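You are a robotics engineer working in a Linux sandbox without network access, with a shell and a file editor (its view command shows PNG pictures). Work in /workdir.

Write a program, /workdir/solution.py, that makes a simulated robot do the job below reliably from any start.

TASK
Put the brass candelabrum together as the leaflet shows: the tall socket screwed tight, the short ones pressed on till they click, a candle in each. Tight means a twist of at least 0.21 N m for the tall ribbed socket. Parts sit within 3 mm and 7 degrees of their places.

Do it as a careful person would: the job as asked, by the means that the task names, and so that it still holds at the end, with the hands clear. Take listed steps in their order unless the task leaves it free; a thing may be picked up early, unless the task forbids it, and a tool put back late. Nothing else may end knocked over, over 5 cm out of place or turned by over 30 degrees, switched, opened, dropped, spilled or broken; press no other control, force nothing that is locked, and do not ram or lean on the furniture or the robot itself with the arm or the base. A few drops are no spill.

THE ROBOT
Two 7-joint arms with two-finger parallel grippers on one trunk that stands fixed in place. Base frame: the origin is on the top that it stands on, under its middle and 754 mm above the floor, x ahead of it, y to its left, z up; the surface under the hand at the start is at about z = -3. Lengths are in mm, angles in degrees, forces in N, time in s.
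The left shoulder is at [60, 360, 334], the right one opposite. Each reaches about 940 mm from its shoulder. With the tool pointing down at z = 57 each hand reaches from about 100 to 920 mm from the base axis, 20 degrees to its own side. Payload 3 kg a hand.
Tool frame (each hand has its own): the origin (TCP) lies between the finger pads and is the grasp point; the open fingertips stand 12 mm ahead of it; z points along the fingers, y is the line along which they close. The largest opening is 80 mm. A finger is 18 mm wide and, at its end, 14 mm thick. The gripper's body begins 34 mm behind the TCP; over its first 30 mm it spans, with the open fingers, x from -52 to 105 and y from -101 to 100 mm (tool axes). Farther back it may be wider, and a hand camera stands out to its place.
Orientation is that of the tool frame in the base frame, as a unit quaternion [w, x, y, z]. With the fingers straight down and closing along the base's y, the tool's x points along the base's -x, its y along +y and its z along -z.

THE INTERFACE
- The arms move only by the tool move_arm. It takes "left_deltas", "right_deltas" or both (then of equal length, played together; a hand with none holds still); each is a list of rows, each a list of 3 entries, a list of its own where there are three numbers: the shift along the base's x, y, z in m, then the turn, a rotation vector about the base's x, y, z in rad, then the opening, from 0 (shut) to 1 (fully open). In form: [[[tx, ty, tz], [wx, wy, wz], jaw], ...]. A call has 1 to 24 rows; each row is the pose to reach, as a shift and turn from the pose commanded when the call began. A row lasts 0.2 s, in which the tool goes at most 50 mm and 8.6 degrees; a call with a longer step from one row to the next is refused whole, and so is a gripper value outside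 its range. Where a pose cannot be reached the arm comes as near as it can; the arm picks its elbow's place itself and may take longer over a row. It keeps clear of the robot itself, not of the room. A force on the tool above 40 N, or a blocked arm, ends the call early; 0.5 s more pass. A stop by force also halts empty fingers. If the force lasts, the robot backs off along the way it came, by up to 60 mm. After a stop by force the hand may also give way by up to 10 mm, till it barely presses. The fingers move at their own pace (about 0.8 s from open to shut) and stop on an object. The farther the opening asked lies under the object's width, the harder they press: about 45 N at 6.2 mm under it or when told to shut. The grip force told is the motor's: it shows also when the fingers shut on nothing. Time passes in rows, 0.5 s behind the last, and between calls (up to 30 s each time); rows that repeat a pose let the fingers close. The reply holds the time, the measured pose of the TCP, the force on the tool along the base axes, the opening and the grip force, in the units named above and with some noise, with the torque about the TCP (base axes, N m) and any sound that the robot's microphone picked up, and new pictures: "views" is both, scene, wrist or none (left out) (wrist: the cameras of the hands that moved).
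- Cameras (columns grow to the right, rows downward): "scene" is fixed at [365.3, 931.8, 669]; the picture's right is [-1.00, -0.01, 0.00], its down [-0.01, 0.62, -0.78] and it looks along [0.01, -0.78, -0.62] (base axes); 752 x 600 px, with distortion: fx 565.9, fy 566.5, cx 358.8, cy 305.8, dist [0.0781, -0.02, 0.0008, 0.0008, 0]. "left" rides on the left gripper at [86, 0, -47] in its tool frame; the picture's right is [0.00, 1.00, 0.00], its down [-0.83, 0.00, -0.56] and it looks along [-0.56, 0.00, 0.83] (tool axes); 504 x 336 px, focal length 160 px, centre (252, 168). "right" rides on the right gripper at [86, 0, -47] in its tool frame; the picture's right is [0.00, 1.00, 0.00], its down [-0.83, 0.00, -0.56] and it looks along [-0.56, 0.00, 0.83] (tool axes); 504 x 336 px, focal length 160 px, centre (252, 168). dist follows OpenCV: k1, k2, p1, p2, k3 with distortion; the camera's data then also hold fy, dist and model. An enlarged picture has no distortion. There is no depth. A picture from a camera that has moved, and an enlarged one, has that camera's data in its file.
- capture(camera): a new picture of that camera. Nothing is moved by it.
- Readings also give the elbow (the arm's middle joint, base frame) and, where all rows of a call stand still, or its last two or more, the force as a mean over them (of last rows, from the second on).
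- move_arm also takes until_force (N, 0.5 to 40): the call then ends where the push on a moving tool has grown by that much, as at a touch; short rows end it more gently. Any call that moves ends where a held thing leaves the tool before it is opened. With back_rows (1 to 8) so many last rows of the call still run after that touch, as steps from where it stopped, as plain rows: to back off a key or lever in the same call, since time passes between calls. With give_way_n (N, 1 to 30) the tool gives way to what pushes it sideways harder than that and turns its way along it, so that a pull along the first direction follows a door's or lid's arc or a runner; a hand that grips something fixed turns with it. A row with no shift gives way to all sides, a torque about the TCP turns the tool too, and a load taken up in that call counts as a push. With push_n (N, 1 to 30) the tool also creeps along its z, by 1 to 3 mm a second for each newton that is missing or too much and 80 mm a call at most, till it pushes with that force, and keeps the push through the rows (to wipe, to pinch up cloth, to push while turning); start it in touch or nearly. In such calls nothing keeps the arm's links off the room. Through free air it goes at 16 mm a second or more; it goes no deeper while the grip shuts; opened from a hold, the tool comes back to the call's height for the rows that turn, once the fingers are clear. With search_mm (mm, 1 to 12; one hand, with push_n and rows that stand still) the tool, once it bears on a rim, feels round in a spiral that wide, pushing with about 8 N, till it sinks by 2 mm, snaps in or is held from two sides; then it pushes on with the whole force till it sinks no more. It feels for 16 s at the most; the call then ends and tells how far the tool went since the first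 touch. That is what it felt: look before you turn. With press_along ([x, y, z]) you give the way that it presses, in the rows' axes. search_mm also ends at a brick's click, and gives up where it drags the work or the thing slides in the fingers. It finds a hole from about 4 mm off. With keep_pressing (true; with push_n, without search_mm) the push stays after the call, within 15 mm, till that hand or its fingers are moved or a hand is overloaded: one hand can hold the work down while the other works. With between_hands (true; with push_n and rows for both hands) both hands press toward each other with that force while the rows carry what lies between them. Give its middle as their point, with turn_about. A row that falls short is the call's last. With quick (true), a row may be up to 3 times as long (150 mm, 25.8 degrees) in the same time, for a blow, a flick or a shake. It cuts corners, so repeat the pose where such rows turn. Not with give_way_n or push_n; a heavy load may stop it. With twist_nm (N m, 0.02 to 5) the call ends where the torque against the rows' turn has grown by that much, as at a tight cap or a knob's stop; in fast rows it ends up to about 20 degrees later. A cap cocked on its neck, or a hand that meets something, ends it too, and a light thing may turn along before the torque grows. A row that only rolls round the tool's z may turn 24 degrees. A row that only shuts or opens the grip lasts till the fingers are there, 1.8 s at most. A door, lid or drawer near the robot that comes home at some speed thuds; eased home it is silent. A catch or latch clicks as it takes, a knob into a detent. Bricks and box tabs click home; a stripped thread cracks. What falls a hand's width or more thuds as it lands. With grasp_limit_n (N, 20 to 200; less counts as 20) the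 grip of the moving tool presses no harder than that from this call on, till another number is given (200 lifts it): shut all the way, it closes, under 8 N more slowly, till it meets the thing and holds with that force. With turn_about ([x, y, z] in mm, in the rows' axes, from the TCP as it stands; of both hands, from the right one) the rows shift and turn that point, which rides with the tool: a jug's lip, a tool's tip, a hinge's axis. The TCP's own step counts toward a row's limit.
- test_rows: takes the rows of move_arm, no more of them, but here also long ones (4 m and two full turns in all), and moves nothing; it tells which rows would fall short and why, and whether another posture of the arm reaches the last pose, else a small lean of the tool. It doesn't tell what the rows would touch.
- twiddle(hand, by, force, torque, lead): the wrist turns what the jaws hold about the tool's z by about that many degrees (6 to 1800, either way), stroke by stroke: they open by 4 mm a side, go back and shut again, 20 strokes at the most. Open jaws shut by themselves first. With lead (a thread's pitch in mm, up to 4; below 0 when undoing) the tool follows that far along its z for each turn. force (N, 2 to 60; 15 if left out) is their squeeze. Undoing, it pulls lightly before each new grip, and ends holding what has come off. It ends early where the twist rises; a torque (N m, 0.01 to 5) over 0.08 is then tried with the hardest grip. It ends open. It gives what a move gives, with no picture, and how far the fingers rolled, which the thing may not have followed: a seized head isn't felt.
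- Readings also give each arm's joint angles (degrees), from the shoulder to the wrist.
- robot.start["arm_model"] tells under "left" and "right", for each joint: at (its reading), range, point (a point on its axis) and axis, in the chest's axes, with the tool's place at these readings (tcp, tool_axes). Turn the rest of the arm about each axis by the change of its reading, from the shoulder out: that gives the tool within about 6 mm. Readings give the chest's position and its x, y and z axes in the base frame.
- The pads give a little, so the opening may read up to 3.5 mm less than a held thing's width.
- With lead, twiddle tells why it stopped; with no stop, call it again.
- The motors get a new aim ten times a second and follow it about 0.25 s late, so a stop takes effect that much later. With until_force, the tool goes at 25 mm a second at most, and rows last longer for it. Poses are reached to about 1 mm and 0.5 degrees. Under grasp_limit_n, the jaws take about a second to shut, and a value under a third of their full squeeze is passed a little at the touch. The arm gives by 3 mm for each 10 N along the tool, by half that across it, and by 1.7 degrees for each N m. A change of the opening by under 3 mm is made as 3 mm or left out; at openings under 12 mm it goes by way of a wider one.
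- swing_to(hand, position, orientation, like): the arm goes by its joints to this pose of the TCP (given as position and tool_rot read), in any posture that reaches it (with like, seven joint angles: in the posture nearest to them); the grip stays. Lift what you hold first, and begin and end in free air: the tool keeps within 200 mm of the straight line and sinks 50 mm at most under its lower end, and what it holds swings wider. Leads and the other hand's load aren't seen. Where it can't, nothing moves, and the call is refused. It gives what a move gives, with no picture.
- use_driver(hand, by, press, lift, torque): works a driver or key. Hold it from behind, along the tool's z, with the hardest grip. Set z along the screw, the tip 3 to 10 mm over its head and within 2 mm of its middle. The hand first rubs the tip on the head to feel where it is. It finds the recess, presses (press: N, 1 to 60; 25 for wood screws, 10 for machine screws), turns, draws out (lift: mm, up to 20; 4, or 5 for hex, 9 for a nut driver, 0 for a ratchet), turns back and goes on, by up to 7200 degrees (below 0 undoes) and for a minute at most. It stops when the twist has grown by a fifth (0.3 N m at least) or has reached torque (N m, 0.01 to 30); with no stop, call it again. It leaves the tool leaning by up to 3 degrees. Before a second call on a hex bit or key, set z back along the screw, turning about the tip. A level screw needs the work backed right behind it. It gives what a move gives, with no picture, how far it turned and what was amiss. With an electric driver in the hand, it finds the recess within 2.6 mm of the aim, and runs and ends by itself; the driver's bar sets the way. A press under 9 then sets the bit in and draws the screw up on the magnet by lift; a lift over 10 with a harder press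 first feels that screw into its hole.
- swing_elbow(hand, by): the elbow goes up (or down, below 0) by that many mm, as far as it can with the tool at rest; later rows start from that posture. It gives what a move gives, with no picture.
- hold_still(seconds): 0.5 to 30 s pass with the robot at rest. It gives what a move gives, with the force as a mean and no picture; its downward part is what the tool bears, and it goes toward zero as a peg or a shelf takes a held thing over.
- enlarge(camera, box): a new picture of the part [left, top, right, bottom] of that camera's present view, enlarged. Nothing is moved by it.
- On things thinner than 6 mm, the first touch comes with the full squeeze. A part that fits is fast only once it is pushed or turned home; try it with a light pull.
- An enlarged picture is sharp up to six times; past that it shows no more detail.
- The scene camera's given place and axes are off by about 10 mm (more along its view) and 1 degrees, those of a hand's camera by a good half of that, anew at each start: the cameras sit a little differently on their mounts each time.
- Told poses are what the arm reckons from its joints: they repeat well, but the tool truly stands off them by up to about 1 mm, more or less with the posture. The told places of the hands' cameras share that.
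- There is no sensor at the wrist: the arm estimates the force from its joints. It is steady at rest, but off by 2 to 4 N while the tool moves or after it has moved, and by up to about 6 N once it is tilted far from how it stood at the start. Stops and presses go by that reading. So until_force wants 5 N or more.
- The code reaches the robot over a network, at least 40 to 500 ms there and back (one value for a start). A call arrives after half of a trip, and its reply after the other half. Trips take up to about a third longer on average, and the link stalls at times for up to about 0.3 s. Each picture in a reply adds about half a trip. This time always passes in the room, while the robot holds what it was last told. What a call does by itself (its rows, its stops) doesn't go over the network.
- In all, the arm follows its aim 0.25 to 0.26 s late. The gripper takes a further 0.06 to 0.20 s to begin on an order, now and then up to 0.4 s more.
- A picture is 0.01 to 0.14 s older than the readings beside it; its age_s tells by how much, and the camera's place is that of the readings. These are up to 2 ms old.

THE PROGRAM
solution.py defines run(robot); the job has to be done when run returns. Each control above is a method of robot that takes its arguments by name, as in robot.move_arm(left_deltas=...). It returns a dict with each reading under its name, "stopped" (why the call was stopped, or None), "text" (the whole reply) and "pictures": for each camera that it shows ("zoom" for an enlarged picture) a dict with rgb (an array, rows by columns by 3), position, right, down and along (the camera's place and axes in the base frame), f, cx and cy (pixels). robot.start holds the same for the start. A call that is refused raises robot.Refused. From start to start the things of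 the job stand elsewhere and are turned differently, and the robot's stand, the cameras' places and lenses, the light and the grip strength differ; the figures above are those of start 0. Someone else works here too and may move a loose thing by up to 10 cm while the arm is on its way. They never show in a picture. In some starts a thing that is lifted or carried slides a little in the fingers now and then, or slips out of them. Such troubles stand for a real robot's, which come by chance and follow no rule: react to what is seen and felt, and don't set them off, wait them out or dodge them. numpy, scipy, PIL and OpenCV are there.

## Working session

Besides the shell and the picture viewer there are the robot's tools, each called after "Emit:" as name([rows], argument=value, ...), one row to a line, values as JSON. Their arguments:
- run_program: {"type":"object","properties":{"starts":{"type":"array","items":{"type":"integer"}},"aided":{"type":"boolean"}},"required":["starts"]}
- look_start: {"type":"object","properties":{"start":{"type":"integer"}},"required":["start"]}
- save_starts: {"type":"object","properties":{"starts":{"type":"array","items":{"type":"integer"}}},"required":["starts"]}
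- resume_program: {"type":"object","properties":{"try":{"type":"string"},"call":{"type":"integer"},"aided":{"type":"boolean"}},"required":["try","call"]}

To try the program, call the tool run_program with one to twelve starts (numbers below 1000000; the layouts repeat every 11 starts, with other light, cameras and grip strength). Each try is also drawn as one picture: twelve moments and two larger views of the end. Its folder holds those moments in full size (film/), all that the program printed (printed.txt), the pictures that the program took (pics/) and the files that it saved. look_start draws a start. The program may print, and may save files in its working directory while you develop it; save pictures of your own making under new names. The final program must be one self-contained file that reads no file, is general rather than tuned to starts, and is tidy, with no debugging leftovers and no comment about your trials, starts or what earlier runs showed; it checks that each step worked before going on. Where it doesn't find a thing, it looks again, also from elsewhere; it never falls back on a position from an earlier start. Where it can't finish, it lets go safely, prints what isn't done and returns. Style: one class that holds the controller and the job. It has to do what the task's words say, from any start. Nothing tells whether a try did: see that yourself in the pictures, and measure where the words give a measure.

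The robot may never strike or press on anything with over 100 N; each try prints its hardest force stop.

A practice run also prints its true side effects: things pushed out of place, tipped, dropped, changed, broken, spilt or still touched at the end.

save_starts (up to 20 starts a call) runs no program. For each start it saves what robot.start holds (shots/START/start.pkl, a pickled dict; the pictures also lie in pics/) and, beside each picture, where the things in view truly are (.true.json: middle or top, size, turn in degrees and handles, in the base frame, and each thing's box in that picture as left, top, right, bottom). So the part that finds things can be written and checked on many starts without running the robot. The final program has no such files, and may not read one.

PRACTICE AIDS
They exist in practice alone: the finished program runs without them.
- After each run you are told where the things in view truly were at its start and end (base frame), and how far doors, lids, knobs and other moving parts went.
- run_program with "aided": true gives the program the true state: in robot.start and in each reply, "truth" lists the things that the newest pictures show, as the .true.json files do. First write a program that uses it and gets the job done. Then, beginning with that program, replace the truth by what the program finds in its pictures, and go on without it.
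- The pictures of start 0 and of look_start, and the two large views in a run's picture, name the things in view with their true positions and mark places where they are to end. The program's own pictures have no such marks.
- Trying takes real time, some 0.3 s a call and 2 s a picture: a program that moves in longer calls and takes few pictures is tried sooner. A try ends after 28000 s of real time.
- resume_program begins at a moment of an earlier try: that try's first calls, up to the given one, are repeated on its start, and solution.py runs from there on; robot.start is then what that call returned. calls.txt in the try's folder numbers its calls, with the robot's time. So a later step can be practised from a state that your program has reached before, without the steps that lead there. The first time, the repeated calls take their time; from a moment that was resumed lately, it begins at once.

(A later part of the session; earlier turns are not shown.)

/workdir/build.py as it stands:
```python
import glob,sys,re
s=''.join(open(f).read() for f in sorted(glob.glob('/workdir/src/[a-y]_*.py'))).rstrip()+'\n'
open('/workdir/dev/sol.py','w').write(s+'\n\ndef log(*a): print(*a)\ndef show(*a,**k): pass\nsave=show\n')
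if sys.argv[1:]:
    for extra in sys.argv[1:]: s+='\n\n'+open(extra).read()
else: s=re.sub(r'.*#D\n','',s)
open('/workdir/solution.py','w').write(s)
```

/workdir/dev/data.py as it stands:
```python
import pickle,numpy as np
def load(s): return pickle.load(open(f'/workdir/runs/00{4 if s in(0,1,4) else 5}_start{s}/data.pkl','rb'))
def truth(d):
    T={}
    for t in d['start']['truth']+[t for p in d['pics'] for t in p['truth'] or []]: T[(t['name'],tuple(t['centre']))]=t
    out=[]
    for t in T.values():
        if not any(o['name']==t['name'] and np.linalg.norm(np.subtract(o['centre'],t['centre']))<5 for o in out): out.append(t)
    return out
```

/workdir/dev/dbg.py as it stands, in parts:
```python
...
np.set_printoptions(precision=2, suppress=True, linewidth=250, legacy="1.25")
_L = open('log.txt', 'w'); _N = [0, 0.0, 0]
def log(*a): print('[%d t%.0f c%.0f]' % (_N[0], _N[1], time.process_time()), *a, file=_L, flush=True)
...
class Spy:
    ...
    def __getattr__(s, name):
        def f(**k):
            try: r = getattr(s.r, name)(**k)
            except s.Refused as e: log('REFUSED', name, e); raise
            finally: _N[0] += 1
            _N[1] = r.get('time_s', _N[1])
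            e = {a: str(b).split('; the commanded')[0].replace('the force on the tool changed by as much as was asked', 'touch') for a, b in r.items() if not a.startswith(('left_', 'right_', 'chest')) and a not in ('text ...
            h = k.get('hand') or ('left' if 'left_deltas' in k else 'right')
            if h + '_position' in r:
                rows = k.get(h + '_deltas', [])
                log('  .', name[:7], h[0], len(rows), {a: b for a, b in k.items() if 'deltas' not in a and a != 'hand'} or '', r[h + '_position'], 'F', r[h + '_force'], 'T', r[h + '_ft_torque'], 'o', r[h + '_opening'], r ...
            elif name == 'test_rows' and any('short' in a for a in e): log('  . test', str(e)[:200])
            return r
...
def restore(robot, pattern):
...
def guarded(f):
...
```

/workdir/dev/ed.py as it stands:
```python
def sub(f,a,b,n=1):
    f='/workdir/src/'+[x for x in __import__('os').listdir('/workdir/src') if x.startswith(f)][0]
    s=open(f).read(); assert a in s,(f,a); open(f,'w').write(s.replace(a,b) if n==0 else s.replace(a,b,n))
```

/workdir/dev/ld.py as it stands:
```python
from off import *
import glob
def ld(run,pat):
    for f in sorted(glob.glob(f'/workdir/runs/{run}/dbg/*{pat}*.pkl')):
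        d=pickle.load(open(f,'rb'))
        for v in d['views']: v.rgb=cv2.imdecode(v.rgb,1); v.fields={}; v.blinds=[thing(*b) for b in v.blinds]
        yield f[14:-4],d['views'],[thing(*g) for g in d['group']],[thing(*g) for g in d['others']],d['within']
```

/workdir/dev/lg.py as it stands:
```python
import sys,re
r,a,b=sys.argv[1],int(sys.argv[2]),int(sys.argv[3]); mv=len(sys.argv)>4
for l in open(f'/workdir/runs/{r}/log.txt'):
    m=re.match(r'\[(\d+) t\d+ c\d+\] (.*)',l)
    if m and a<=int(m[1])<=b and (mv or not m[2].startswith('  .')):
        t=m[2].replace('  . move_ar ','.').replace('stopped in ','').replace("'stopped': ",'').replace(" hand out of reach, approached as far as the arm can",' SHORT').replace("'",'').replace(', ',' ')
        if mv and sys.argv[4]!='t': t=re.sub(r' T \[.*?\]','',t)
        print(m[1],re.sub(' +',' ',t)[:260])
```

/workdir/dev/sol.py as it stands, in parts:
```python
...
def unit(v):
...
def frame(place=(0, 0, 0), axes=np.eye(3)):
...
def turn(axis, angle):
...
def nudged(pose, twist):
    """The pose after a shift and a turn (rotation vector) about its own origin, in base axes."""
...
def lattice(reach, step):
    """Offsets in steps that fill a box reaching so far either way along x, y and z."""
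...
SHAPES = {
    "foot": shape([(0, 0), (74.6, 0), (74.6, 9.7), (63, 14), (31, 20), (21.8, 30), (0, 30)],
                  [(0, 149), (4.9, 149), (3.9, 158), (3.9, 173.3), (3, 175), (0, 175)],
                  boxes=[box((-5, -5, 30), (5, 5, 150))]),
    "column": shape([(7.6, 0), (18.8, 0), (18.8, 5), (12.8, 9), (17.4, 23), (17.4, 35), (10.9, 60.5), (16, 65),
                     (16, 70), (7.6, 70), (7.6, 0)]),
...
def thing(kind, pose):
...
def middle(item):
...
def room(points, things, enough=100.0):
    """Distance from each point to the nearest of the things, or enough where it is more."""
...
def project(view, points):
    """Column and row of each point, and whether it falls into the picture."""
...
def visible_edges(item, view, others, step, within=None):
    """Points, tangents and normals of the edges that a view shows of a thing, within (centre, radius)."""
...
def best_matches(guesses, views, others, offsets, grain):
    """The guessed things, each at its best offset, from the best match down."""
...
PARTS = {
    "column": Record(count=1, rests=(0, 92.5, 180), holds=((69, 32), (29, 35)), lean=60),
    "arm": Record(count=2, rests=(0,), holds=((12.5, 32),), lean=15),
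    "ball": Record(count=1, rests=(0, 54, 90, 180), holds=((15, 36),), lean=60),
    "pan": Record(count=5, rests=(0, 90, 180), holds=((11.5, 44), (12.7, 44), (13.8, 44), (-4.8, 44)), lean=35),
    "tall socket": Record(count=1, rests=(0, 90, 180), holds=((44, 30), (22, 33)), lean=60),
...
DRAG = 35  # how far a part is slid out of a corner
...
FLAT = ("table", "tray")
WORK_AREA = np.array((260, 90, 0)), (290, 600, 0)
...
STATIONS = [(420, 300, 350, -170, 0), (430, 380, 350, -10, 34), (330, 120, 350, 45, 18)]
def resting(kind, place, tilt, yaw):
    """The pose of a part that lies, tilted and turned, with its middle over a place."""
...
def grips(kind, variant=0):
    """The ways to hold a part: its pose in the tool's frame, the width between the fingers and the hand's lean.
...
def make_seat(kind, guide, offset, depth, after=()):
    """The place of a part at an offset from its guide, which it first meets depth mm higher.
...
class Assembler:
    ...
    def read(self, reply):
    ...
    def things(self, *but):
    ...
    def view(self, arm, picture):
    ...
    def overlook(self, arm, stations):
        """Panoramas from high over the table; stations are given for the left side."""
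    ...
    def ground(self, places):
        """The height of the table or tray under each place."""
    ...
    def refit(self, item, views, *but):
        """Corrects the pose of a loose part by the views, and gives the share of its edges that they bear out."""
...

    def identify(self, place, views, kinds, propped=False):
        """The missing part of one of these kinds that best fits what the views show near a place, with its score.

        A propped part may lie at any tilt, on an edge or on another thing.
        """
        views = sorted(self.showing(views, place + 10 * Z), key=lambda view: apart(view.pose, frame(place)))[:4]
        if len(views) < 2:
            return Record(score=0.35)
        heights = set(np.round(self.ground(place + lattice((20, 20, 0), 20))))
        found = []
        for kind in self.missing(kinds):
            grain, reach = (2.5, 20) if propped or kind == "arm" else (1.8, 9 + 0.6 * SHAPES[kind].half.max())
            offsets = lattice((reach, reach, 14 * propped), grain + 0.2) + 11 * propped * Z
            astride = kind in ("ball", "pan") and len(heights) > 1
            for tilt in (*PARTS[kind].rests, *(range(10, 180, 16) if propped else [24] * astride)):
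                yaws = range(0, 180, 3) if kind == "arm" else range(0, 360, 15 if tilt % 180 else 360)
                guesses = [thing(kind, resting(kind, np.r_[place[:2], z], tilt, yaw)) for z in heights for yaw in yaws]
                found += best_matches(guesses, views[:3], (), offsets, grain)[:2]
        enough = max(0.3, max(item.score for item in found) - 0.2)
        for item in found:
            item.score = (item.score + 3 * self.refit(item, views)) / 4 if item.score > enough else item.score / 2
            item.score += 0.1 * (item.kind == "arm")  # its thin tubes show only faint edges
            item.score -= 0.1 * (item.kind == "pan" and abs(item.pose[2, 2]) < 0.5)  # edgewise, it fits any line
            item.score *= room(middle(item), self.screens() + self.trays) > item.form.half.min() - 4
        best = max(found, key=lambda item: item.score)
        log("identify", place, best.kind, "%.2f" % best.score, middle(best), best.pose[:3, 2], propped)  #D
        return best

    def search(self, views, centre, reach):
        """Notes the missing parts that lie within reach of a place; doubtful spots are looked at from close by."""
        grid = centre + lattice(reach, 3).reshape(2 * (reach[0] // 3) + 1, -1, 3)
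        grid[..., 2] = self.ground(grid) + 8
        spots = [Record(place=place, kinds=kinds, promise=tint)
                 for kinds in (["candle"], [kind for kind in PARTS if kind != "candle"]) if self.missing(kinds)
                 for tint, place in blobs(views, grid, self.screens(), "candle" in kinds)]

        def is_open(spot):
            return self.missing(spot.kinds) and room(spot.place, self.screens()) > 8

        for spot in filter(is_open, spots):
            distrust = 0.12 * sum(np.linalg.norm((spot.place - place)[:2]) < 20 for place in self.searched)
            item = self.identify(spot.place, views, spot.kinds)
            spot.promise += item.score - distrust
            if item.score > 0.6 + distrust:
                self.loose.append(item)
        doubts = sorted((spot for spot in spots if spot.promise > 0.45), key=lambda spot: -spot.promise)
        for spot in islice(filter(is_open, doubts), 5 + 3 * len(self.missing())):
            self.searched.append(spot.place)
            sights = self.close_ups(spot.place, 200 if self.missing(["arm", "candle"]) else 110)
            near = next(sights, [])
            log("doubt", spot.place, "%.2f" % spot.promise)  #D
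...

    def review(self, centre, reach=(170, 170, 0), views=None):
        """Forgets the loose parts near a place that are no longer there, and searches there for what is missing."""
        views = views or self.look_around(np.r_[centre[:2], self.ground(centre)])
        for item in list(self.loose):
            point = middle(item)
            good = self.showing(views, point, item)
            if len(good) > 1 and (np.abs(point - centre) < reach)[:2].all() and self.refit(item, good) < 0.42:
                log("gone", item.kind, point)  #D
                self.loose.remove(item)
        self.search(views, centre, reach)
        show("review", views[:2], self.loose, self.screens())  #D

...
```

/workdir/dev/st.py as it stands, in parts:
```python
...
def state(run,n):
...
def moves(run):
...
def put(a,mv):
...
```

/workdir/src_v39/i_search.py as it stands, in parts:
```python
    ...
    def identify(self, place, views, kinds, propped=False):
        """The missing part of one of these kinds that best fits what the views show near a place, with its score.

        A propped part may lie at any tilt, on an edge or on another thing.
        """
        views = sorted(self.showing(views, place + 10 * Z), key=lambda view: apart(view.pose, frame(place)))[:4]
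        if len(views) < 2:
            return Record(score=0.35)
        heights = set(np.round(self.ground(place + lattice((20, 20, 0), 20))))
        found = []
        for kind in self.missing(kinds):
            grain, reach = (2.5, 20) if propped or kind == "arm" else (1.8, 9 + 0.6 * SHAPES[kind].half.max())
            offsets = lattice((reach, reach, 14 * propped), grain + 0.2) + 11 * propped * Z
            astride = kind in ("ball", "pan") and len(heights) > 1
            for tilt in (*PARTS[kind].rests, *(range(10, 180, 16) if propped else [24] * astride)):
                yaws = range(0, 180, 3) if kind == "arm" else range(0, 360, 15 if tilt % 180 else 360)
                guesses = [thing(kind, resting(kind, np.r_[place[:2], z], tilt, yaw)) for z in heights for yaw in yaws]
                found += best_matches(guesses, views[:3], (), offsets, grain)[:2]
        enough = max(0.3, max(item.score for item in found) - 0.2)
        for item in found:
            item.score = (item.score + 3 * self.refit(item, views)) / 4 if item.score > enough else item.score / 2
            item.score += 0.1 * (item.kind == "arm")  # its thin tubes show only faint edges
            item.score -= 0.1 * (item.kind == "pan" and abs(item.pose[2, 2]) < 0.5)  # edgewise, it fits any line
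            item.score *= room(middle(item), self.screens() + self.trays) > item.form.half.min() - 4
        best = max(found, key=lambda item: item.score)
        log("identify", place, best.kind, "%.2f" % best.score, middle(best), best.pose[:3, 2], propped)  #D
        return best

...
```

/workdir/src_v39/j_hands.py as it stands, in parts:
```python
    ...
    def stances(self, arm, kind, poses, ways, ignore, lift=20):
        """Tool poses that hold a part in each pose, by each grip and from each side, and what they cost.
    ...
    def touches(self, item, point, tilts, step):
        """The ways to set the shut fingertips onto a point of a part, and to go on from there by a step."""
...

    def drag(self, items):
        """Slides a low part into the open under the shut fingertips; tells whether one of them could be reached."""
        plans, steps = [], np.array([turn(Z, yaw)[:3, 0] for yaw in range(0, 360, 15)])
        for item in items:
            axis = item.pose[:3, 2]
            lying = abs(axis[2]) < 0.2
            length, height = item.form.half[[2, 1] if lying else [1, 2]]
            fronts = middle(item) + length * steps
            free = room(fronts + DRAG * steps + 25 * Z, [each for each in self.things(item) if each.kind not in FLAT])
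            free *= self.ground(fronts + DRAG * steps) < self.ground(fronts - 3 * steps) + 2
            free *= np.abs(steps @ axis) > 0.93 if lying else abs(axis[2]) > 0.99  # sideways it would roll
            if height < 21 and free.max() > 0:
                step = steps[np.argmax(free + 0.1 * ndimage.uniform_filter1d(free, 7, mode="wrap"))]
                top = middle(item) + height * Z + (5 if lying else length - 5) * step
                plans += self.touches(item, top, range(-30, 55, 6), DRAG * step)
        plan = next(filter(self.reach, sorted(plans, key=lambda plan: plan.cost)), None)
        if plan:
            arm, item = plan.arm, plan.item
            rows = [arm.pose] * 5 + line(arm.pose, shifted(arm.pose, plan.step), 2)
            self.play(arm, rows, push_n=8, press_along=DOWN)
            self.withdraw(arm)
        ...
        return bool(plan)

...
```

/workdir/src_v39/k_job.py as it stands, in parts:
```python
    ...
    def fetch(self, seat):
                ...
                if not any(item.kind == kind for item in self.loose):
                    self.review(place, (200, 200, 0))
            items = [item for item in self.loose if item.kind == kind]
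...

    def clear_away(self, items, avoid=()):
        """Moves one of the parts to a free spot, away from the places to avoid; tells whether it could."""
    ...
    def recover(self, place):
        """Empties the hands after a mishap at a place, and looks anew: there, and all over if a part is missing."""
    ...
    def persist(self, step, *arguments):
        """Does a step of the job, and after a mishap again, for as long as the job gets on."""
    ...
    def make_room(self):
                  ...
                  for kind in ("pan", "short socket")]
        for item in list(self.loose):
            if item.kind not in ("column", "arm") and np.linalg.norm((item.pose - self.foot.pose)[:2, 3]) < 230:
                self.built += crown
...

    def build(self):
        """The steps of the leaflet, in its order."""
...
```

```bash
kill -- -$(cat /tmp/bash_jobs.1000/a44f0796bb55/pid) 2>/dev/null; cat /tmp/bash_jobs.1000/a44f0796bb55/stdout | tail -2; cd /workdir/dev; python3 - <<'E'
from ed import sub
sub('e_','Record(count=2, rests=(0,),','Record(count=2, rests=(0, 90, 134),')
sub('i_','''    def identify(self, place, views, kinds, propped=False):
        """The missing part of one of these kinds that best fits what the views show near a place, with its score.

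        A propped part may lie at any tilt, on an edge or on another thing.
        """
''','''    def identify(self, place, views, kinds, spread=0, propped=False):
        """The missing part of one of these kinds that best fits what the views show near a place, with its score.

        It may lie spread mm aside. A propped part may lie at any tilt, on an edge or on another thing.
        """
''')
sub('i_','''            offsets = lattice((reach, reach, 14 * propped), grain + 0.2) + 11 * propped * Z
''','''            offsets = lattice([max(reach, spread)] * 2 + [14 * propped], grain + 0.2) + 11 * propped * Z
''')
sub('i_','''                yaws = range(0, 180, 3) if kind == "arm" else range(0, 360, 15 if tilt % 180 else 360)
''','''                yaws = range(0, 360 if tilt else 180, 3 if kind == "arm" else 15 if tilt % 180 else 360)
''')
sub('i_','''    def search(self, views, centre, reach):
        """Notes the missing parts that lie within reach of a place; doubtful spots are looked at from close by."""
''','''    def search(self, views, centre, reach, plain=()):
        """Notes the missing parts that lie within reach of a place; doubtful spots are looked at from close by.

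        Parts of the plain kinds are also sought where nothing stands out by its colour.
        """
''')
sub('i_','''Record(place=place, kinds=kinds, promise=tint)''','''Record(place=place, kinds=kinds, promise=tint, spread=0)''')
sub('i_','''"candle" in kinds)]
''','''"candle" in kinds)]
        tiles = sorted(grid[16::33, 16::33].reshape(-1, 3), key=lambda place: np.linalg.norm(place - centre))
        spots += [Record(place=place, kinds=plain, promise=0, spread=52) for place in tiles]
''')
sub('i_','''            distrust = 0.12 * sum(np.linalg.norm((spot.place - place)[:2]) < 20 for place in self.searched)
            item = self.identify(spot.place, views, spot.kinds)
''','''            item = self.identify(spot.place, views, spot.kinds, spot.spread)
            if spot.spread and item.score > 0.45:
                spot.place = middle(item)
            distrust = 0.12 * sum(np.linalg.norm((spot.place - place)[:2]) < 20 for place in self.searched)
''')
sub('i_','''views=None):''','''views=None, plain=("arm",)):''')
sub('i_','''        self.search(views, centre, reach)
''','''        self.search(views, centre, reach, plain)
''')
sub('k_','''self.review(place, (200, 200, 0))''','''self.review(place, (200, 200, 0), plain=[kind])''')
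old=open('/workdir/src/j_hands.py').read()
old=old[old.index('    def drag(self, items):'):old.index('        plan = next(filter(self.reach, sorted(plans, key=lambda plan: plan.cost)), None)')]
sub('j_',old,'''    def slides(self, item):
        """The ways to slide a low part into the open."""
        steps = np.array([turn(Z, yaw)[:3, 0] for yaw in range(0, 360, 15)])
        axis = item.pose[:3, 2]
        lying = abs(axis[2]) < 0.2
        length, height = item.form.half[[2, 1] if lying else [1, 2]]
        fronts = middle(item) + length * steps
        free = room(fronts + DRAG * steps + 25 * Z, [each for each in self.things(item) if each.kind not in FLAT])
        free *= self.ground(fronts + DRAG * steps) < self.ground(fronts - 3 * steps) + 2
        free *= np.abs(steps @ axis) > 0.93 if lying else abs(axis[2]) > 0.9  # sideways it would roll
        if height > 21 or free.max() <= 0:
            return []
        step = steps[np.argmax(free + 0.1 * ndimage.uniform_filter1d(free, 7, mode="wrap"))]
        ahead = 5 * step if lying else (length - 5) * unit(step - axis @ step / axis[2] * Z)
        top = middle(item) + ahead + height * (Z if lying else axis * np.sign(axis[2]))
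        return self.touches(item, top, range(-38, 64, 4), DRAG * step)

    def rolls(self, item):
        """The ways to roll an overturned arm towards its underside, by the highest edge of its hub."""
        axis = item.pose[:3, 2]
        step = -unit(axis * (1, 1, 0))
        top = item.pose[:3, 3] + item.form.radius * unit(Z - axis[2] * axis) - 3 * step
        plans = self.touches(item, top, (-30, -20, 20, 30), DRAG * step) if axis[2] < 0.9 else ()
        return [plan for plan in plans if abs(plan.tool[:3, 1] @ step) < 0.3]

    def drag(self, items):
        """Moves a part that can't be grasped under the shut fingertips; tells whether one of them could be reached."""
        plans = [plan for item in items for plan in (self.rolls if item.kind == "arm" else self.slides)(item)]
''')
old=open('/workdir/src/k_job.py').read()
old=old[old.index('        for item in list(self.loose):\n            if item.kind not in ("column"'):old.index('    def build(self):')]
sub('k_',old,'''        done = [item for item in self.loose if item.kind == "arm"]
        for _ in range(len(self.loose) + 3):
            for item in [item for item in self.loose if item not in done][:1]:
                done.append(item)
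                ignore = [item] if np.linalg.norm((item.pose - self.foot.pose)[:2, 3]) < 230 else self.loose
                self.built += crown
                cost = min(self.stances(arm, item.kind, [item.pose], grips(item.kind), ignore)[1].min()
                           for arm in self.arms)
                del self.built[-len(crown):]
                if cost > 15:  #D
                    log("make room", item.kind, middle(item), cost)  #D
                if cost > 15 and not self.clear_away([item]) and ignore != [item]:
                    self.drag([item])

''')
E
cd ..; cat > dev/t_x.py <<'E'
def run(robot):
    a = restore(robot, '039_start49/state/*')
    def go():
        seat = a.seat
        a.recover(a.arms[0].pose[:3, 3])
        a.persist(a.fill, [seat])
    guarded(go)
E
python3 build.py dev/dbg.py dev/t_x.py; cd dev; timeout 560 python3 t6.py 0 1 2 3 4 5 > /tmp/a.txt & cd /workdir/dev; timeout 560 python3 t6.py 6 7 8 9 10; wait; cat /tmp/a.txt
```

```text
V 3 22 132s [('0.47', [555.0, 300.0, 3.0], 134), ('0.33', [397.0, 221.0, 3.0], 134), ('0.32', [273.0, 273.0, 13.0], 134), ('0.32', [449.0, 85.0, 3.0], 134), ('0.32', [342.0, 227.0, 3.0], 134), ('0.29', [549.0, 443.0, 3.0], 134)]
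W 4 67 131s [('0.34', [556.0, 306.0, 6.0], 112), ('0.32', [8.0, 610.0, 6.0], 112), ('0.31', [524.0, 382.0, 6.0], 112), ('0.30', [-12.0, -558.0, 7.0], 112), ('0.29', [476.0, -94.0, 7.0], 112), ('0.29', [-4.0, 534.0, 6.0], 112)]
```

```bash
cd /workdir/dev; cat > t27.py <<'E'
from off import *
import cProfile,pstats
sol.log=lambda*a:print(time.time()-t0,*a[:4],flush=True)
a,W,T=pickle.load(open('/workdir/v/G0.pkl','rb')); t0=time.time()
for i in a.things(): i.form=SHAPES[i.kind]
a.close_ups=lambda *k: iter(())
cProfile.run('a.search(W,*WORK_AREA)','/tmp/p'); pstats.Stats('/tmp/p').sort_stats('cumtime').print_stats(12)
E
timeout 500 python3 t27.py | cut -c1-150
```

```text
9.79328203201294 identify [ 302.   -300.     14.32] short socket 0.73
18.669687509536743 identify [ 215.   -189.     14.32] short socket 0.71
26.66330575942993 identify [329.   480.    14.81] column 0.76
43.45883536338806 identify [305.   258.    14.81] pan 0.66
51.223628520965576 identify [254.   381.    14.81] pan 0.62
59.03951716423035 identify [ 281.   -225.     14.32] short socket 0.67
67.22710037231445 identify [326.   408.    14.81] pan 0.61
75.47778582572937 identify [257.   552.     4.81] ball 0.71
83.58078670501709 identify [ 299.   -159.     14.32] tall socket 0.75
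99.13727021217346 identify [ 146.   -150.     14.32] short socket 0.61
105.87128186225891 identify [389.   360.    14.81] arm 0.72
113.10586500167847 identify [449.   351.    14.81] arm 0.70
113.4196150302887 identify [224.   288.    14.81] pan 0.63
114.40156435966492 identify [485.   273.     4.81] pan 0.32
115.47610545158386 identify [ 137.   -270.     14.32] pan 0.64
Mon Jan  4 12:26:14 2027    /tmp/p

         61953524 function calls (61953463 primitive calls) in 115.477 seconds

   Ordered by: cumulative time
   List reduced from 335 to 12 due to restriction <12>

   ncalls  tottime  percall  cumtime  percall filename:lineno(function)
        1    0.000    0.000  115.477  115.477 {built-in method builtins.exec}
        1    0.000    0.000  115.477  115.477 <string>:1(<module>)
        1    0.002    0.002  115.477  115.477 /workdir/dev/sol.py:1028(search)
       16    0.015    0.001  114.382    7.149 /workdir/dev/sol.py:1000(identify)
      184    0.065    0.000  111.149    0.604 /workdir/dev/sol.py:333(best_matches)
     6034   12.111    0.002  110.917    0.018 /workdir/dev/sol.py:316(match)
    18861    0.909    0.000   88.830    0.005 /workdir/dev/sol.py:294(visible_edges)
    18933    2.533    0.000   44.468    0.002 /workdir/dev/sol.py:253(hidden)
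    18861    2.375    0.000   41.766    0.002 /workdir/dev/sol.py:217(edges)
    23267    6.654    0.000   37.771    0.002 /workdir/dev/sol.py:171(distance)
   152269   17.680    0.000   29.589    0.000 /workdir/dev/sol.py:166(rod_distance)
   408605    4.955    0.000   22.063    0.000 /workdir/dev/sol.py:188(lathe_edges)
```

```bash
cd /workdir/dev; python3 - <<'E'
from ed import sub
sub('i_','''            astride = kind in ("ball", "pan") and len(heights) > 1
            for tilt in (*PARTS[kind].rests, *(range(10, 180, 16) if propped else [24] * astride)):
''','''            astride = propped or kind in ("ball", "pan") and len(heights) > 1
            for tilt in (*PARTS[kind].rests, *(range(10, 180, 16) if propped and kind != "arm" else [24] * astride)):
''')
E
cd ..; python3 build.py dev/dbg.py dev/t_x.py
```

```text
(no output)
```

Emit:
resume_program(try="039_start49", call=231, aided=true)

```text
start 49: the program crashed; ended at 7246 s after 2855 calls; force stops 0; side effects: none; picture: runs/044_start49/film.png
truly, at the start (base frame, mm): candelabrum foot middle [365.0, 78.0, 78.0], turned 157.0 degrees; tall column middle [241.0, 575.0, 25.0], turned 125.0 degrees; curved arm middle [477.0, 358.0, 15.0], turned -102.0 degrees; curved arm middle [398.0, 304.0, 15.0], turned 80.0 degrees; drip pan middle [428.0, 506.0, 5.0], turned -110.0 degrees; short candle middle [374.0, -86.0, 50.0], turned -102.0 degrees; drip pan middle [339.0, 337.0, 5.0], turned -102.0 degrees; short candle middle [363.0, -137.0, 50.0], turned -102.0 degrees; drip pan middle [269.0, 440.0, 5.0], turned 44.0 degrees; short candle middle [352.0, -188.0, 50.0], turned -102.0 degrees; drip pan middle [263.0, 359.0, 5.0], turned 39.0 degrees; short candle middle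 [342.0, -239.0, 50.0], turned -102.0 degrees; drip pan middle [95.0, -85.0, -5.0], turned 19.0 degrees; short candle middle [331.0, -289.0, 50.0], turned -102.0 degrees; tall ribbed socket middle [248.0, -84.0, 17.0], turned 166.0 degrees; short socket middle [273.0, -195.0, 15.0], turned -86.0 degrees
truly, at the end (base frame, mm): candelabrum foot middle [365.0, 78.0, 78.0], turned 157.0 degrees; tall column middle [366.0, 78.0, 55.0], turned 72.0 degrees; brass ball middle [328.0, 565.0, 8.0], turned -15.0 degrees; curved arm middle [541.0, 306.0, 11.0], turned -109.0 degrees; curved arm middle [365.0, 78.0, 105.0], turned -23.0 degrees; drip pan middle [428.0, 506.0, 5.0], turned -110.0 degrees; short candle middle [374.0, -86.0, 50.0], turned -102.0 degrees; drip pan middle [339.0, 337.0, 5.0], turned -102.0 degrees; short candle middle [363.0, -137.0, 50.0], turned -102.0 degrees; drip pan middle [269.0, 440.0, 5.0], turned 44.0 degrees; short candle middle [352.0, -188.0, 50.0], turned -102.0 degrees; drip pan middle [263.0, 359.0, 5.0], turned 39.0 degrees; short candle middle [342.0, -239.0, 50.0], turned -102.0 degrees; drip pan middle [95.0, -85.0, -5.0], turned 19.0 degrees; short candle middle [331.0, -289.0, 50.0], turned -102.0 degrees; tall ribbed socket middle [248.0, -84.0, 17.0], turned 166.0 degrees
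RuntimeError('no arm is in sight')
```

```bash
cd /workdir; python3 dev/lg.py 044_start49 262 345 m | cut -c1-170 | grep -v "^2[6-8]. \.l" | head -90; ls runs/044_start49/dbg/*.jpg | head -12
```

```text
284 identify [569.1 420. -1.26] arm 0.21 [577.2 401.1 3.38] [ 0.69 -0.19 -0.69] False
284 identify [509.1 282. -1.26] arm 0.20 [519.9 300.9 3.38] [ 0.72 0.04 -0.69] False
284 identify [518.1 195. -1.26] arm 0.23 [504.6 184.2 3.38] [-0.22 -0.68 -0.69] False
284 identify [533.1 231. -1.26] arm 0.19 [541.2 231. 3.38] [ 0.11 -0.71 -0.69] False
284 identify [635.1 243. -1.26] arm 0.22 [648.6 224.1 3.38] [-0.19 -0.69 -0.69] False
284 identify [542.1 393. -1.26] arm 0.20 [523.2 379.5 7. ] [ 0.98 -0.21 0. ] False
284 identify [539.1 357. -1.26] arm 0.21 [528.3 357. 3.38] [-0.72 -0.04 -0.69] False
284 identify [659.1 219. -1.26] arm 0.24 [656.4 216.3 3.38] [-0.15 -0.7 -0.69] False
284 identify [659.1 369. -1.26] arm 0.20 [656.4 387.9 3.38] [-0.22 -0.68 -0.69] False
284 identify [464.1 234. 8.74] arm 0.23 [447.9 215.1 13.38] [-0.33 -0.64 -0.69] False
284 identify [638.1 339. -1.26] arm 0.17 [632.7 355.2 3.38] [-0.33 0.64 -0.69] False
284 identify [596.1 363. -1.26] arm 0.18 [585.3 376.5 3.38] [ 0.58 -0.42 -0.69] False
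284 identify [584.1 267. -1.26] arm 0.19 [581.4 285.9 3.38] [ 0.58 -0.42 -0.69] False
284 identify [608.1 390. -1.26] arm 0.20 [589.2 392.7 3.38] [ 0.66 -0.29 -0.69] False
284 identify [596.1 333. -1.26] arm 0.17 [579.9 322.2 3.38] [-0.66 0.29 -0.69] False
284 identify [470.1 255. 8.74] arm 0.24 [418.8 233.4 13.38] [-0.19 -0.69 -0.69] False
284 identify [470.1 354. 8.74] arm 0.21 [513.3 372.9 17. ] [ 0.99 -0.16 0. ] False
284 identify [569.1 255. -1.26] arm 0.55 [552.65 303.28 7.61] [ 0.62 -0.16 -0.77] False
284 identify [569.1 354. -1.26] arm 0.55 [552.46 303.11 7.31] [ 0.62 -0.16 -0.77] False
284 identify [371.1 255. 8.74] arm 0.40 [388.08 247.21 12.94] [-0.15 -0.7 -0.69] False
284 identify [470.1 156. -1.26] arm 0.24 [510.6 177.6 3.38] [-0.11 -0.71 -0.69] False
284 identify [371.1 354. 8.74] arm 0.19 [365.7 302.7 15.75] [0. 0. 1.] False
284 identify [569.1 156. -1.26] arm 0.23 [612.3 166.8 3.38] [-0.22 -0.68 -0.69] False
291 .l 6 [521.0 316.4 176.9] F [0.3 0.0 1.5] o 0.0 18.9 [ -24 1 26 144 25 37 -108] 
293 .l 3 [554.0 314.9 176.2] F [-1.1 -1.4 1.9] o 0.0 19.1 [ -23 6 25 137 20 38 -104] 
293 doubt [552.65 303.28 7.61] 0.55
293 identify [552.65 303.28 7.61] arm 0.67 [552.69 302.54 7.03] [ 0.61 -0.17 -0.78] False
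293 accepted
293 ===== arm
293 plan arm left 1.9 [557. 301.75 43.46] z [-0.43 0.25 -0.87] x [-0.75 0.43 0.5 ] lean 30 to [543.74 305.12 18.47] [ 0.61 -0.17 -0.78]
295 .l 11 [610.2 328.8 99.5] F [-1.9 -0.8 -0.7] o 0.0 18.8 [ 0 35 7 103 -16 72 -14] 
297 .l 6 {until_force: 12} [565.4 296.5 60.7] F [-1.2 -0.9 2.4] o 0.0 18.3 [ 2 34 8 112 -16 64 -9] 
298 refit [ 0.45 1.2 0.74 0.58 -0.21 0.18]
299 .l 1 [566.1 297.9 61.8] F [-1.1 -0.5 0.5] o 0.0 19.2 [ 2 34 8 111 -16 65 -8] 
300 .l 6 {until_force: 8} [557.6 303.7 44.2] F [-1.1 -0.8 0.3] o 0.0 18.9 [ 2 35 8 113 -17 62 -8] 
301 .l 23 {push_n: 8 press_along: [0 0 -1]} [524.7 313.4 42.1] F [0.2 0.0 6.1] o 0.0 19.0 [ 1 31 8 121 -17 58 -8] 
302 .l 3 [533.0 308.2 57.2] F [-2.6 -1.7 1.5] o 0.0 19.0 [ 2 30 8 119 -16 61 -8] 
304 .l 9 [592.8 327.1 153.3] F [-0.5 -0.7 -0.3] o 0.0 18.6 [ 0 15 3 127 3 42 31] 
312 .l 21 [618.8 418.3 163.5] F [-0.9 0.5 0.7] o 0.0 18.3 [ -30 22 22 117 5 53 -133] 
320 .l 9 [685.7 304.1 163.1] F [-3.0 -2.1 -1.5] o 0.0 18.6 [ -19 36 28 94 -16 68 -165] 
326 identify [571.27 424.1 -1.26] arm 0.17 [587.47 405.2 3.38] [ 0.11 0.71 -0.69] False
326 identify [487.27 202.1 -1.26] arm 0.36 [488.64 188.18 3.27] [-0.26 -0.67 -0.69] False
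326 identify [721.27 199.1 -1.26] arm 0.21 [702.37 204.5 3.38] [-0.29 -0.66 -0.69] False
326 identify [508.27 283.1 -1.26] arm 0.21 [508.27 302. 3.38] [-0.71 0.11 -0.69] False
326 identify [517.27 247.1 -1.26] arm 0.20 [506.47 263.3 5.75] [0. 0. 1.] False
326 identify [610.27 388.1 -1.26] arm 0.19 [621.07 398.9 3.38] [-0.19 -0.69 -0.69] False
326 identify [526.27 355.1 -1.26] arm 0.22 [518.17 341.6 7. ] [-1. -0.05 0. ] False
326 identify [640.27 247.1 -1.26] arm 0.21 [621.37 228.2 3.38] [-0.19 -0.69 -0.69] False
326 identify [652.27 367.1 -1.26] arm 0.20 [665.77 383.3 7. ] [-0.31 -0.95 0. ] False
326 identify [535.27 193.1 -1.26] arm 0.23 [532.57 174.2 3.38] [-0.19 -0.69 -0.69] False
326 identify [676.27 361.1 -1.26] arm 0.20 [668.17 377.3 3.38] [ 0.26 0.67 -0.69] False
326 identify [541.27 391.1 -1.26] arm 0.19 [525.07 388.4 7. ] [-0.99 0.1 0. ] False
326 identify [532.27 283.1 -1.26] arm 0.43 [536.19 308.02 9.98] [ 0.96 -0.28 -0.03] False
326 identify [532.27 382.1 -1.26] arm 0.22 [518.77 344.3 7. ] [-1. -0.05 0. ] False
326 identify [631.27 283.1 -1.26] arm 0.20 [620.47 231.8 3.38] [-0.15 -0.7 -0.69] False
326 identify [631.27 382.1 -1.26] arm 0.20 [666.37 392.9 3.38] [-0.19 -0.69 -0.69] False
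326 identify [433.27 283.1 8.74] arm 0.24 [430.57 231.8 13.38] [-0.53 -0.48 -0.69] False
326 identify [532.27 184.1 -1.26] arm 0.24 [491.77 186.8 3.38] [-0.26 -0.67 -0.69] False
326 identify [433.27 382.1 8.74] arm 0.17 [484.57 433.4 13.38] [ 0.56 0.45 -0.69] False
326 identify [631.27 184.1 -1.26] arm 0.22 [647.47 216.5 3.38] [-0.19 -0.69 -0.69] False
326 identify [433.27 184.1 -1.26] arm 0.24 [441.37 208.4 3.38] [-0.33 -0.64 -0.69] False
328 .l 6 [499.1 201.8 168.3] F [-2.1 0.3 -0.8] o 0.0 19.5 [ -20 10 39 133 -2 54 -159] 
330 .l 3 [499.6 170.1 168.1] F [-1.6 -1.2 0.9] o 0.0 19.3 [ -18 12 40 130 -3 54 -155] 
333 .l 6 [499.1 234.0 168.5] F [-2.3 -2.1 0.5] o 0.0 19.5 [ -22 8 37 134 -2 53 -163] 
335 .l 3 [498.9 201.4 168.0] F [-2.2 1.0 1.7] o 0.0 18.6 [ -20 10 38 133 -2 54 -160] 
335 doubt [487.27 202.1 -1.26] 0.55
335 identify [487.27 202.1 -1.26] arm 0.21 [492.67 188.6 15.75] [0. 0. 1.] False
335 identify [487.27 202.1 -1.26] arm 0.21 [489.97 188.6 13.25] [0. 0. 1.] True
337 .l 24 [490.7 585.6 364.5] F [0.2 -0.7 1.6] o 0.0 18.7 [-44 -10 16 124 1 69 -32] 
338 .l 6 [429.7 660.4 420.3] F [-0.1 -1.4 1.5] o 0.0 19.4 [-51 -15 10 122 3 73 -1] 
340 .r 16 [226.4 -369.5 174.2] F [1.8 0.4 2.1] o 41.0 0.0 [ 19 -11 -22 161 -4 84 3] 
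runs/044_start49/dbg/0241_001_check_arm.jpg
runs/044_start49/dbg/0251_002_check_arm.jpg
runs/044_start49/dbg/0260_003_check_arm.jpg
runs/044_start49/dbg/0293_004_doubt.jpg
runs/044_start49/dbg/0293_005_review.jpg
runs/044_start49/dbg/0298_006_take_arm.jpg
runs/044_start49/dbg/0335_007_doubt.jpg
runs/044_start49/dbg/0335_008_review.jpg
runs/044_start49/dbg/0362_009_review.jpg
runs/044_start49/dbg/0399_010_doubt.jpg
runs/044_start49/dbg/0411_011_doubt.jpg
runs/044_start49/dbg/0420_012_doubt.jpg
```

```bash
cd /workdir; python3 - <<'E'
s=open('dev/dbg.py').read()
s=s.replace("""        def f(**k):
""","""        def f(**k):
            if time.process_time() > LIMIT[0] or time.time() - _T0 > LIMIT[1]: raise SystemExit('time cap')
""").replace("_L = open(","LIMIT = [2500, 11000]; _T0 = time.time()\n_L = open(")
open('dev/dbg.py','w').write(s)
E
python3 dev/lg.py 044_start49 326 3100 | grep -E "identify" | awk '{for(i=1;i<=NF;i++) if($i=="arm" && $(i+1)>0.42) print}' | cut -c1-150 | head -30; python3 dev/lg.py 044_start49 326 3100 | grep -E "TROUBLE|accepted|plan" | cut -c1-150|head; cat runs/044_start49/pics/100_zoom.json; sed -n '300,330p' runs/044_start49/calls.txt | tr '\n' ';'
```

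```text
326 identify [532.27 283.1 -1.26] arm 0.43 [536.19 308.02 9.98] [ 0.96 -0.28 -0.03] False
1102 identify [289.9 297.7 8.74] arm 0.48 [310.25 265.85 11.67] [-0.19 -0.86 -0.47] False
1817 identify [544.9 354.2 -1.26] arm 0.43 [539.85 307.62 9.53] [ 0.94 -0.35 -0.06] False
2472 identify [524.9 293.2 -1.26] arm 0.45 [538.97 308.01 7.81] [ 0.93 -0.31 -0.21] False
662 TROUBLE no arm is in sight
972 accepted
1077 TROUBLE no arm is in sight
1398 TROUBLE no arm is in sight
1791 TROUBLE no arm is in sight
1827 accepted
2123 TROUBLE no arm is in sight
2447 TROUBLE no arm is in sight
2741 TROUBLE no arm is in sight
3086 TROUBLE no arm is in sight
300 534.7 s move_arm;301 540.2 s move_arm;302 541.8 s move_arm;303 542.5 s test_rows;304 545.3 s move_arm;305 545.7 s enlarge;306 546.2 s enlarge;307 546.8 s enlarge;308 547.5 s enlarge;309 548.1 s enlarge;310 548.8 s enlarge;311 549.4 s test_rows;312 554.6 s move_arm;313 555.0 s enlarge;314 555.6 s enlarge;315 556.3 s enlarge;316 556.9 s enlarge;317 557.5 s enlarge;318 558.1 s enlarge;319 558.8 s test_rows;320 561.5 s move_arm;321 562.0 s enlarge;322 562.7 s enlarge;323 563.4 s enlarge;324 564.0 s enlarge;325 564.5 s enlarge;326 565.1 s enlarge;327 595.8 s test_rows;328 597.9 s move_arm;329 598.4 s test_rows;330 599.9 s move_arm;cat: runs/044_start49/pics/100_zoom.json: No such file or directory
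```

View /workdir/runs/044_start49/dbg/0335_008_review.jpg

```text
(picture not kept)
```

```bash
cd /workdir/dev; ls ../runs/044_start49/pics | head -3; cat ../runs/044_start49/pics/$(ls ../runs/044_start49/pics | grep zoom.json | head -1) | tr -d ' \n' | cut -c1-400; echo; cat >> st.py <<'E'
import json
from PIL import Image
def pics(run):
    r='/workdir/runs/'+run
    e=[int(l.split()[0]) for l in open(r+'/calls.txt') if l.split()[-1]=='enlarge']
    F=sorted(glob.glob(r+'/pics/*zoom.png'),key=lambda f:int(os.path.basename(f).split('_')[0]))
    return dict(zip(e[len(e)-len(F):],F))
def getview(a,run,n,pano=False):
    P=pics(run); M=moves(run); arm=put(a,M[max(k for k in M if k<n)])
    rd=lambda k: np.array(Image.open(P[k]).convert('RGB'))
    d=json.load(open(P[n][:-4]+'.json')); d['rgb']=np.vstack([np.hstack([rd(n+3*j+i) for i in range(3)]) for j in range(2)]) if pano else rd(n)
    return a.view(arm,d)
def draw(view,items,col=(255,0,255)):
    im=np.clip(view.rgb*1.2,0,255).astype(np.uint8)
    for item in items:
        p=visible_edges(item,view,(),3)[0]; u,v,ok=project(view,p)
        for x,y in zip(u[ok],v[ok]): cv2.circle(im,(int(x),int(y)),1,col,-1)
    return im
E
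cat > t28.py <<'E'
from st import *
a=state('044_start49',293); a.loose=[i for i in a.loose if i.kind!='arm']
V=[getview(a,'044_start49',n,True) for n in (305,313,321)]
t=time.time(); it=a.identify(np.array((532.27,283.1,-1.26)),V,['arm'],52); print(time.time()-t)
for k in range(4): print(a.refit(it,V),middle(it),it.pose[:3,0],it.pose[:3,2])
G=[thing('arm',frame((541,306,11))@turn(Z,y)@turn(Y,p)@turn(X,90)@frame(-SHAPES['arm'].middle)) for y in (69,72) for p in (-6,-3,0,3,6)]
for g in best_matches(G,V,(),lattice((8,8,6),2),2.5): print('%.2f'%g.score,middle(g),g.pose[:3,0].round(2),'%.2f'%a.refit(g,V),middle(g).round(1),g.pose[:3,0].round(3),g.pose[:3,2].round(2))
E
python3 t28.py
```

```text
1004_zoom.json
1004_zoom.png
1005_zoom.json
{"position":[486.1,450.7,303.9],"right":[-0.5012,0.8654,0.0006],"down":[0.8093,0.4689,-0.3538],"along":[-0.3064,-0.1768,-0.9353],"f":480.9,"cx":756.0,"cy":504.0,"age_s":0.083}

identify [532.27 283.1   -1.26] arm 0.43 [536.14 307.98   9.93] [ 0.96 -0.28 -0.04] False
11.49914288520813
0.3410153769861715 [536.28 306.97  10.45] [0.29 0.95 0.04] [ 0.96 -0.29 -0.02]
0.3354341252285561 [535.99 306.99  10.27] [0.3  0.95 0.04] [ 0.95 -0.3  -0.03]
0.33913766419000424 [536.05 306.99  10.33] [0.3  0.95 0.04] [ 0.95 -0.3  -0.03]
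0.337754536759963 [536.01 306.97  10.27] [0.3  0.95 0.04] [ 0.95 -0.3  -0.03]
0.45 [541. 306.  11.] [0.31 0.95 0.05] 0.45 [539.4 306.1  11.7] [0.32 0.94 0.07] [ 0.94 -0.3  -0.17]
0.42 [541. 306.  11.] [0.36 0.93 0.05] 0.42 [538.9 306.3  12.1] [0.33 0.94 0.07] [ 0.94 -0.32 -0.13]
0.38 [537. 306.   9.] [0.36 0.93 0.1 ] 0.38 [537.7 306.5  11.1] [0.34 0.94 0.08] [ 0.93 -0.33 -0.13]
0.37 [541. 306.   9.] [0.31 0.95 0.1 ] 0.34 [539.3 306.5   8.5] [0.31 0.94 0.1 ] [ 0.95 -0.3  -0.11]
0.36 [539. 308.   9.] [0.31 0.95 0.  ] 0.31 [539.5 307.8   9. ] [0.32 0.95 0.02] [ 0.95 -0.32 -0.06]
0.32 [541. 306.   9.] [0.36 0.93 0.  ] 0.31 [539.8 308.    8.9] [ 0.34  0.94 -0.01] [ 0.94 -0.34 -0.1 ]
0.30 [539. 308.   7.] [ 0.31  0.95 -0.05] 0.28 [537.3 307.5   6.9] [ 0.32  0.95 -0.04] [ 0.94 -0.32 -0.09]
0.27 [543. 308.  17.] [ 0.36  0.93 -0.05] 0.28 [543.5 306.1  17.3] [ 0.35  0.93 -0.06] [ 0.93 -0.35  0.06]
0.25 [539. 308.  13.] [ 0.31  0.95 -0.1 ] 0.28 [538.4 306.6  13.5] [ 0.31  0.95 -0.09] [ 0.95 -0.31  0.  ]
0.22 [543. 308.  11.] [ 0.36  0.93 -0.1 ] 0.27 [544.  311.2  12.2] [ 0.35  0.93 -0.12] [ 0.93 -0.35 -0.04]
```

```bash
cd /workdir/dev; python3 - <<'E'
from ed import sub
sub('e_','Record(count=2, rests=(0, 90, 134),','Record(count=2, rests=(0,),')
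old=open('/workdir/src/i_search.py').read()
old=old[old.index('            astride = propped or'):old.index('        enough = max(0.3')]
sub('i_',old,'''            astride, fallen = kind in ("ball", "pan") and len(heights) > 1, kind == "arm" and (spread or propped)
            for tilt in (*PARTS[kind].rests, *(ROLLS if fallen else range(10, 180, 16) if propped else [24] * astride)):
                yaws = range(0, 360 if tilt else 180, 3 if kind == "arm" else 15 if tilt % 180 else 360)
                guesses = [thing(kind, resting(kind, np.r_[place[:2], z], tilt, yaw)) for z in heights for yaw in yaws]
                found += best_matches(guesses, views[:3], (), offsets, grain)[:2]
            for size in (1, 0.5, 0.25) if fallen else ():
                first = max((item for item in found if item.kind == kind), key=lambda item: item.score)
                guesses = [thing(kind, first.pose @ nudged(np.eye(4), np.r_[0, 0, 0, size * angles]))
                           for angles in lattice((1, 1, 1), 1) * np.radians((16, 3, 3))]
                found += best_matches(guesses, views[:3], (), size * lattice((6, 6, 6), 2), 1.5 + size)[:1]
''')
sub('e_','''LEANS =''','''ROLLS = (90, 134)  # a fallen arm can lie on its side, or on its pegs
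LEANS =''')
E
cd ..; python3 build.py dev/dbg.py; cd dev; cat > t28.py <<'E'
from st import *
a=state('044_start49',293); a.loose=[i for i in a.loose if i.kind!='arm']
V=[getview(a,'044_start49',n,True) for n in (305,313,321)]
t=time.time(); it=a.identify(np.array((532.27,283.1,-1.26)),V,['arm'],52); print(time.time()-t)
for k in range(2): print(a.refit(it,V),middle(it),it.pose[:3,0],it.pose[:3,2])
for p in ((433,283,8.7),(532,184,-1.3),(371,255,8.7)): a.identify(np.array(p),V,['arm'],52)
ims=[]
for v in V:
    u,w,_=project(v,middle(it)); u=int(np.clip(u-250,0,1012)); ims.append(draw(v,[it])[:,u:u+500])
cv2.imwrite('/workdir/v/a.png',np.hstack(ims)[...,::-1])
E
timeout 300 python3 t28.py
```

```text
identify [532.27 283.1   -1.26] arm 0.56 [539.18 306.18  11.7 ] [ 0.93 -0.31 -0.22] False
12.55774474143982
0.43707320412136336 [539.14 306.19  11.62] [0.33 0.94 0.07] [ 0.93 -0.31 -0.22]
0.4381323367473402 [539.19 306.2   11.63] [0.33 0.94 0.07] [ 0.93 -0.31 -0.22]
identify [433.  283.    8.7] arm 0.38 [443.88 237.42  20.43] [-0.58 -0.68 -0.46] False
identify [532.  184.   -1.3] arm 0.38 [490.33 181.81  -2.94] [-0.27 -0.69 -0.68] False
```

View /workdir/v/a.png

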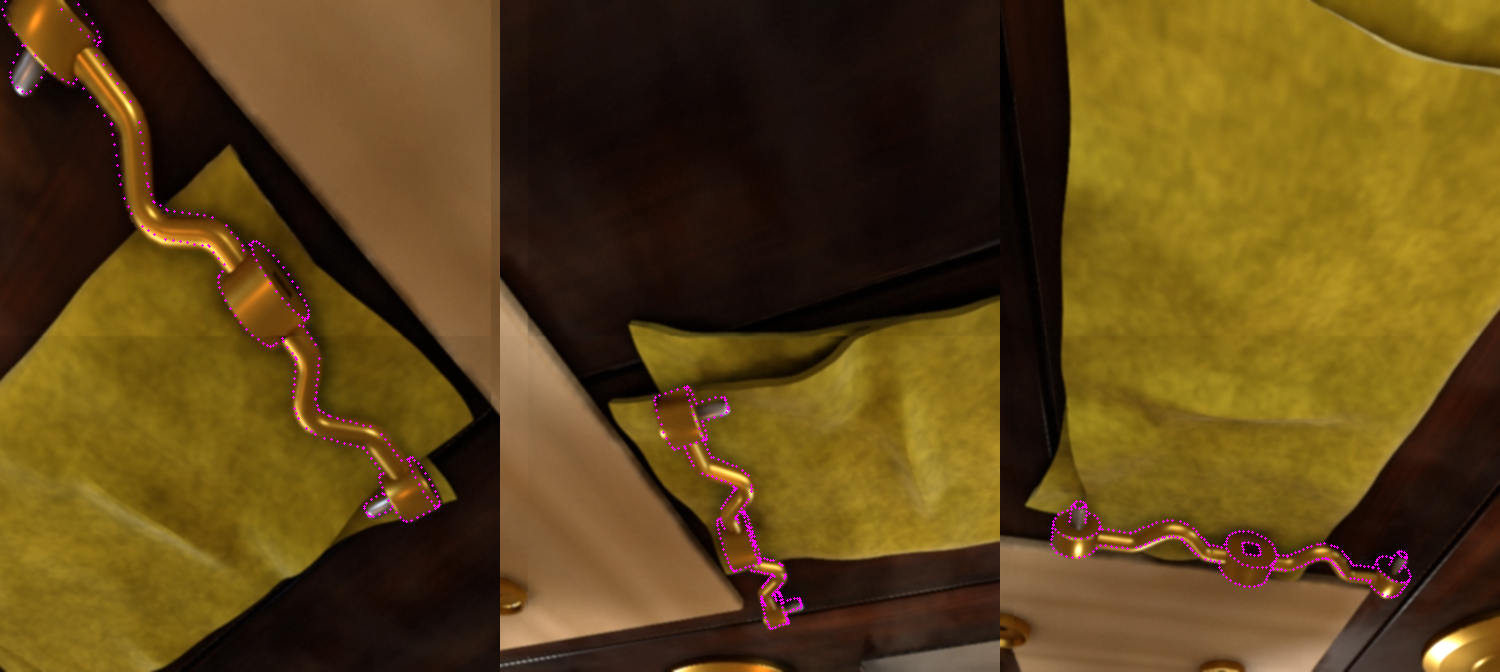

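```bash
cd /workdir/dev; python3 - <<'E'
from ed import sub
sub('k_','''            for place in WORK_AREA[0] + lattice((1, 2, 0), 1)[::2] * (150, 230, 0):''','''            for plain, place in product(([kind], []), WORK_AREA[0] + lattice((1, 2, 0), 1)[::2] * (150, 230, 0)):''')
sub('k_','plain=[kind])','plain=plain)')
sub('k_','''raise RuntimeError(f"no {kind} is in sight")''','''raise LookupError(f"no {kind} is in sight")''')
sub('k_','''for view in self.overlook(arm, STATIONS)])
''','''for view in self.overlook(arm, STATIONS)], ())
''')
sub('k_','''except (RuntimeError, self.robot.Refused) as trouble:''','''except (RuntimeError, LookupError, self.robot.Refused) as trouble:''')
E
cd ..; cat > dev/t_x.py <<'E'
def run(robot):
    LIMIT[:] = 900, 1200
    a = restore(robot, '044_start49/state/0293')
    def go():
        seat = make_seat('arm', a.foot, frame(116 * Z) @ turn(Z, 90), 175 - 116)
        item = next(i for i in a.loose if i.kind == 'arm'); a.loose.remove(item); a.arms[0].jaw = 0
        a.review(middle(item))
        a.persist(a.fill, [seat])
    guarded(go)
E
python3 build.py dev/dbg.py dev/t_x.py
```

```text
(no output)
```

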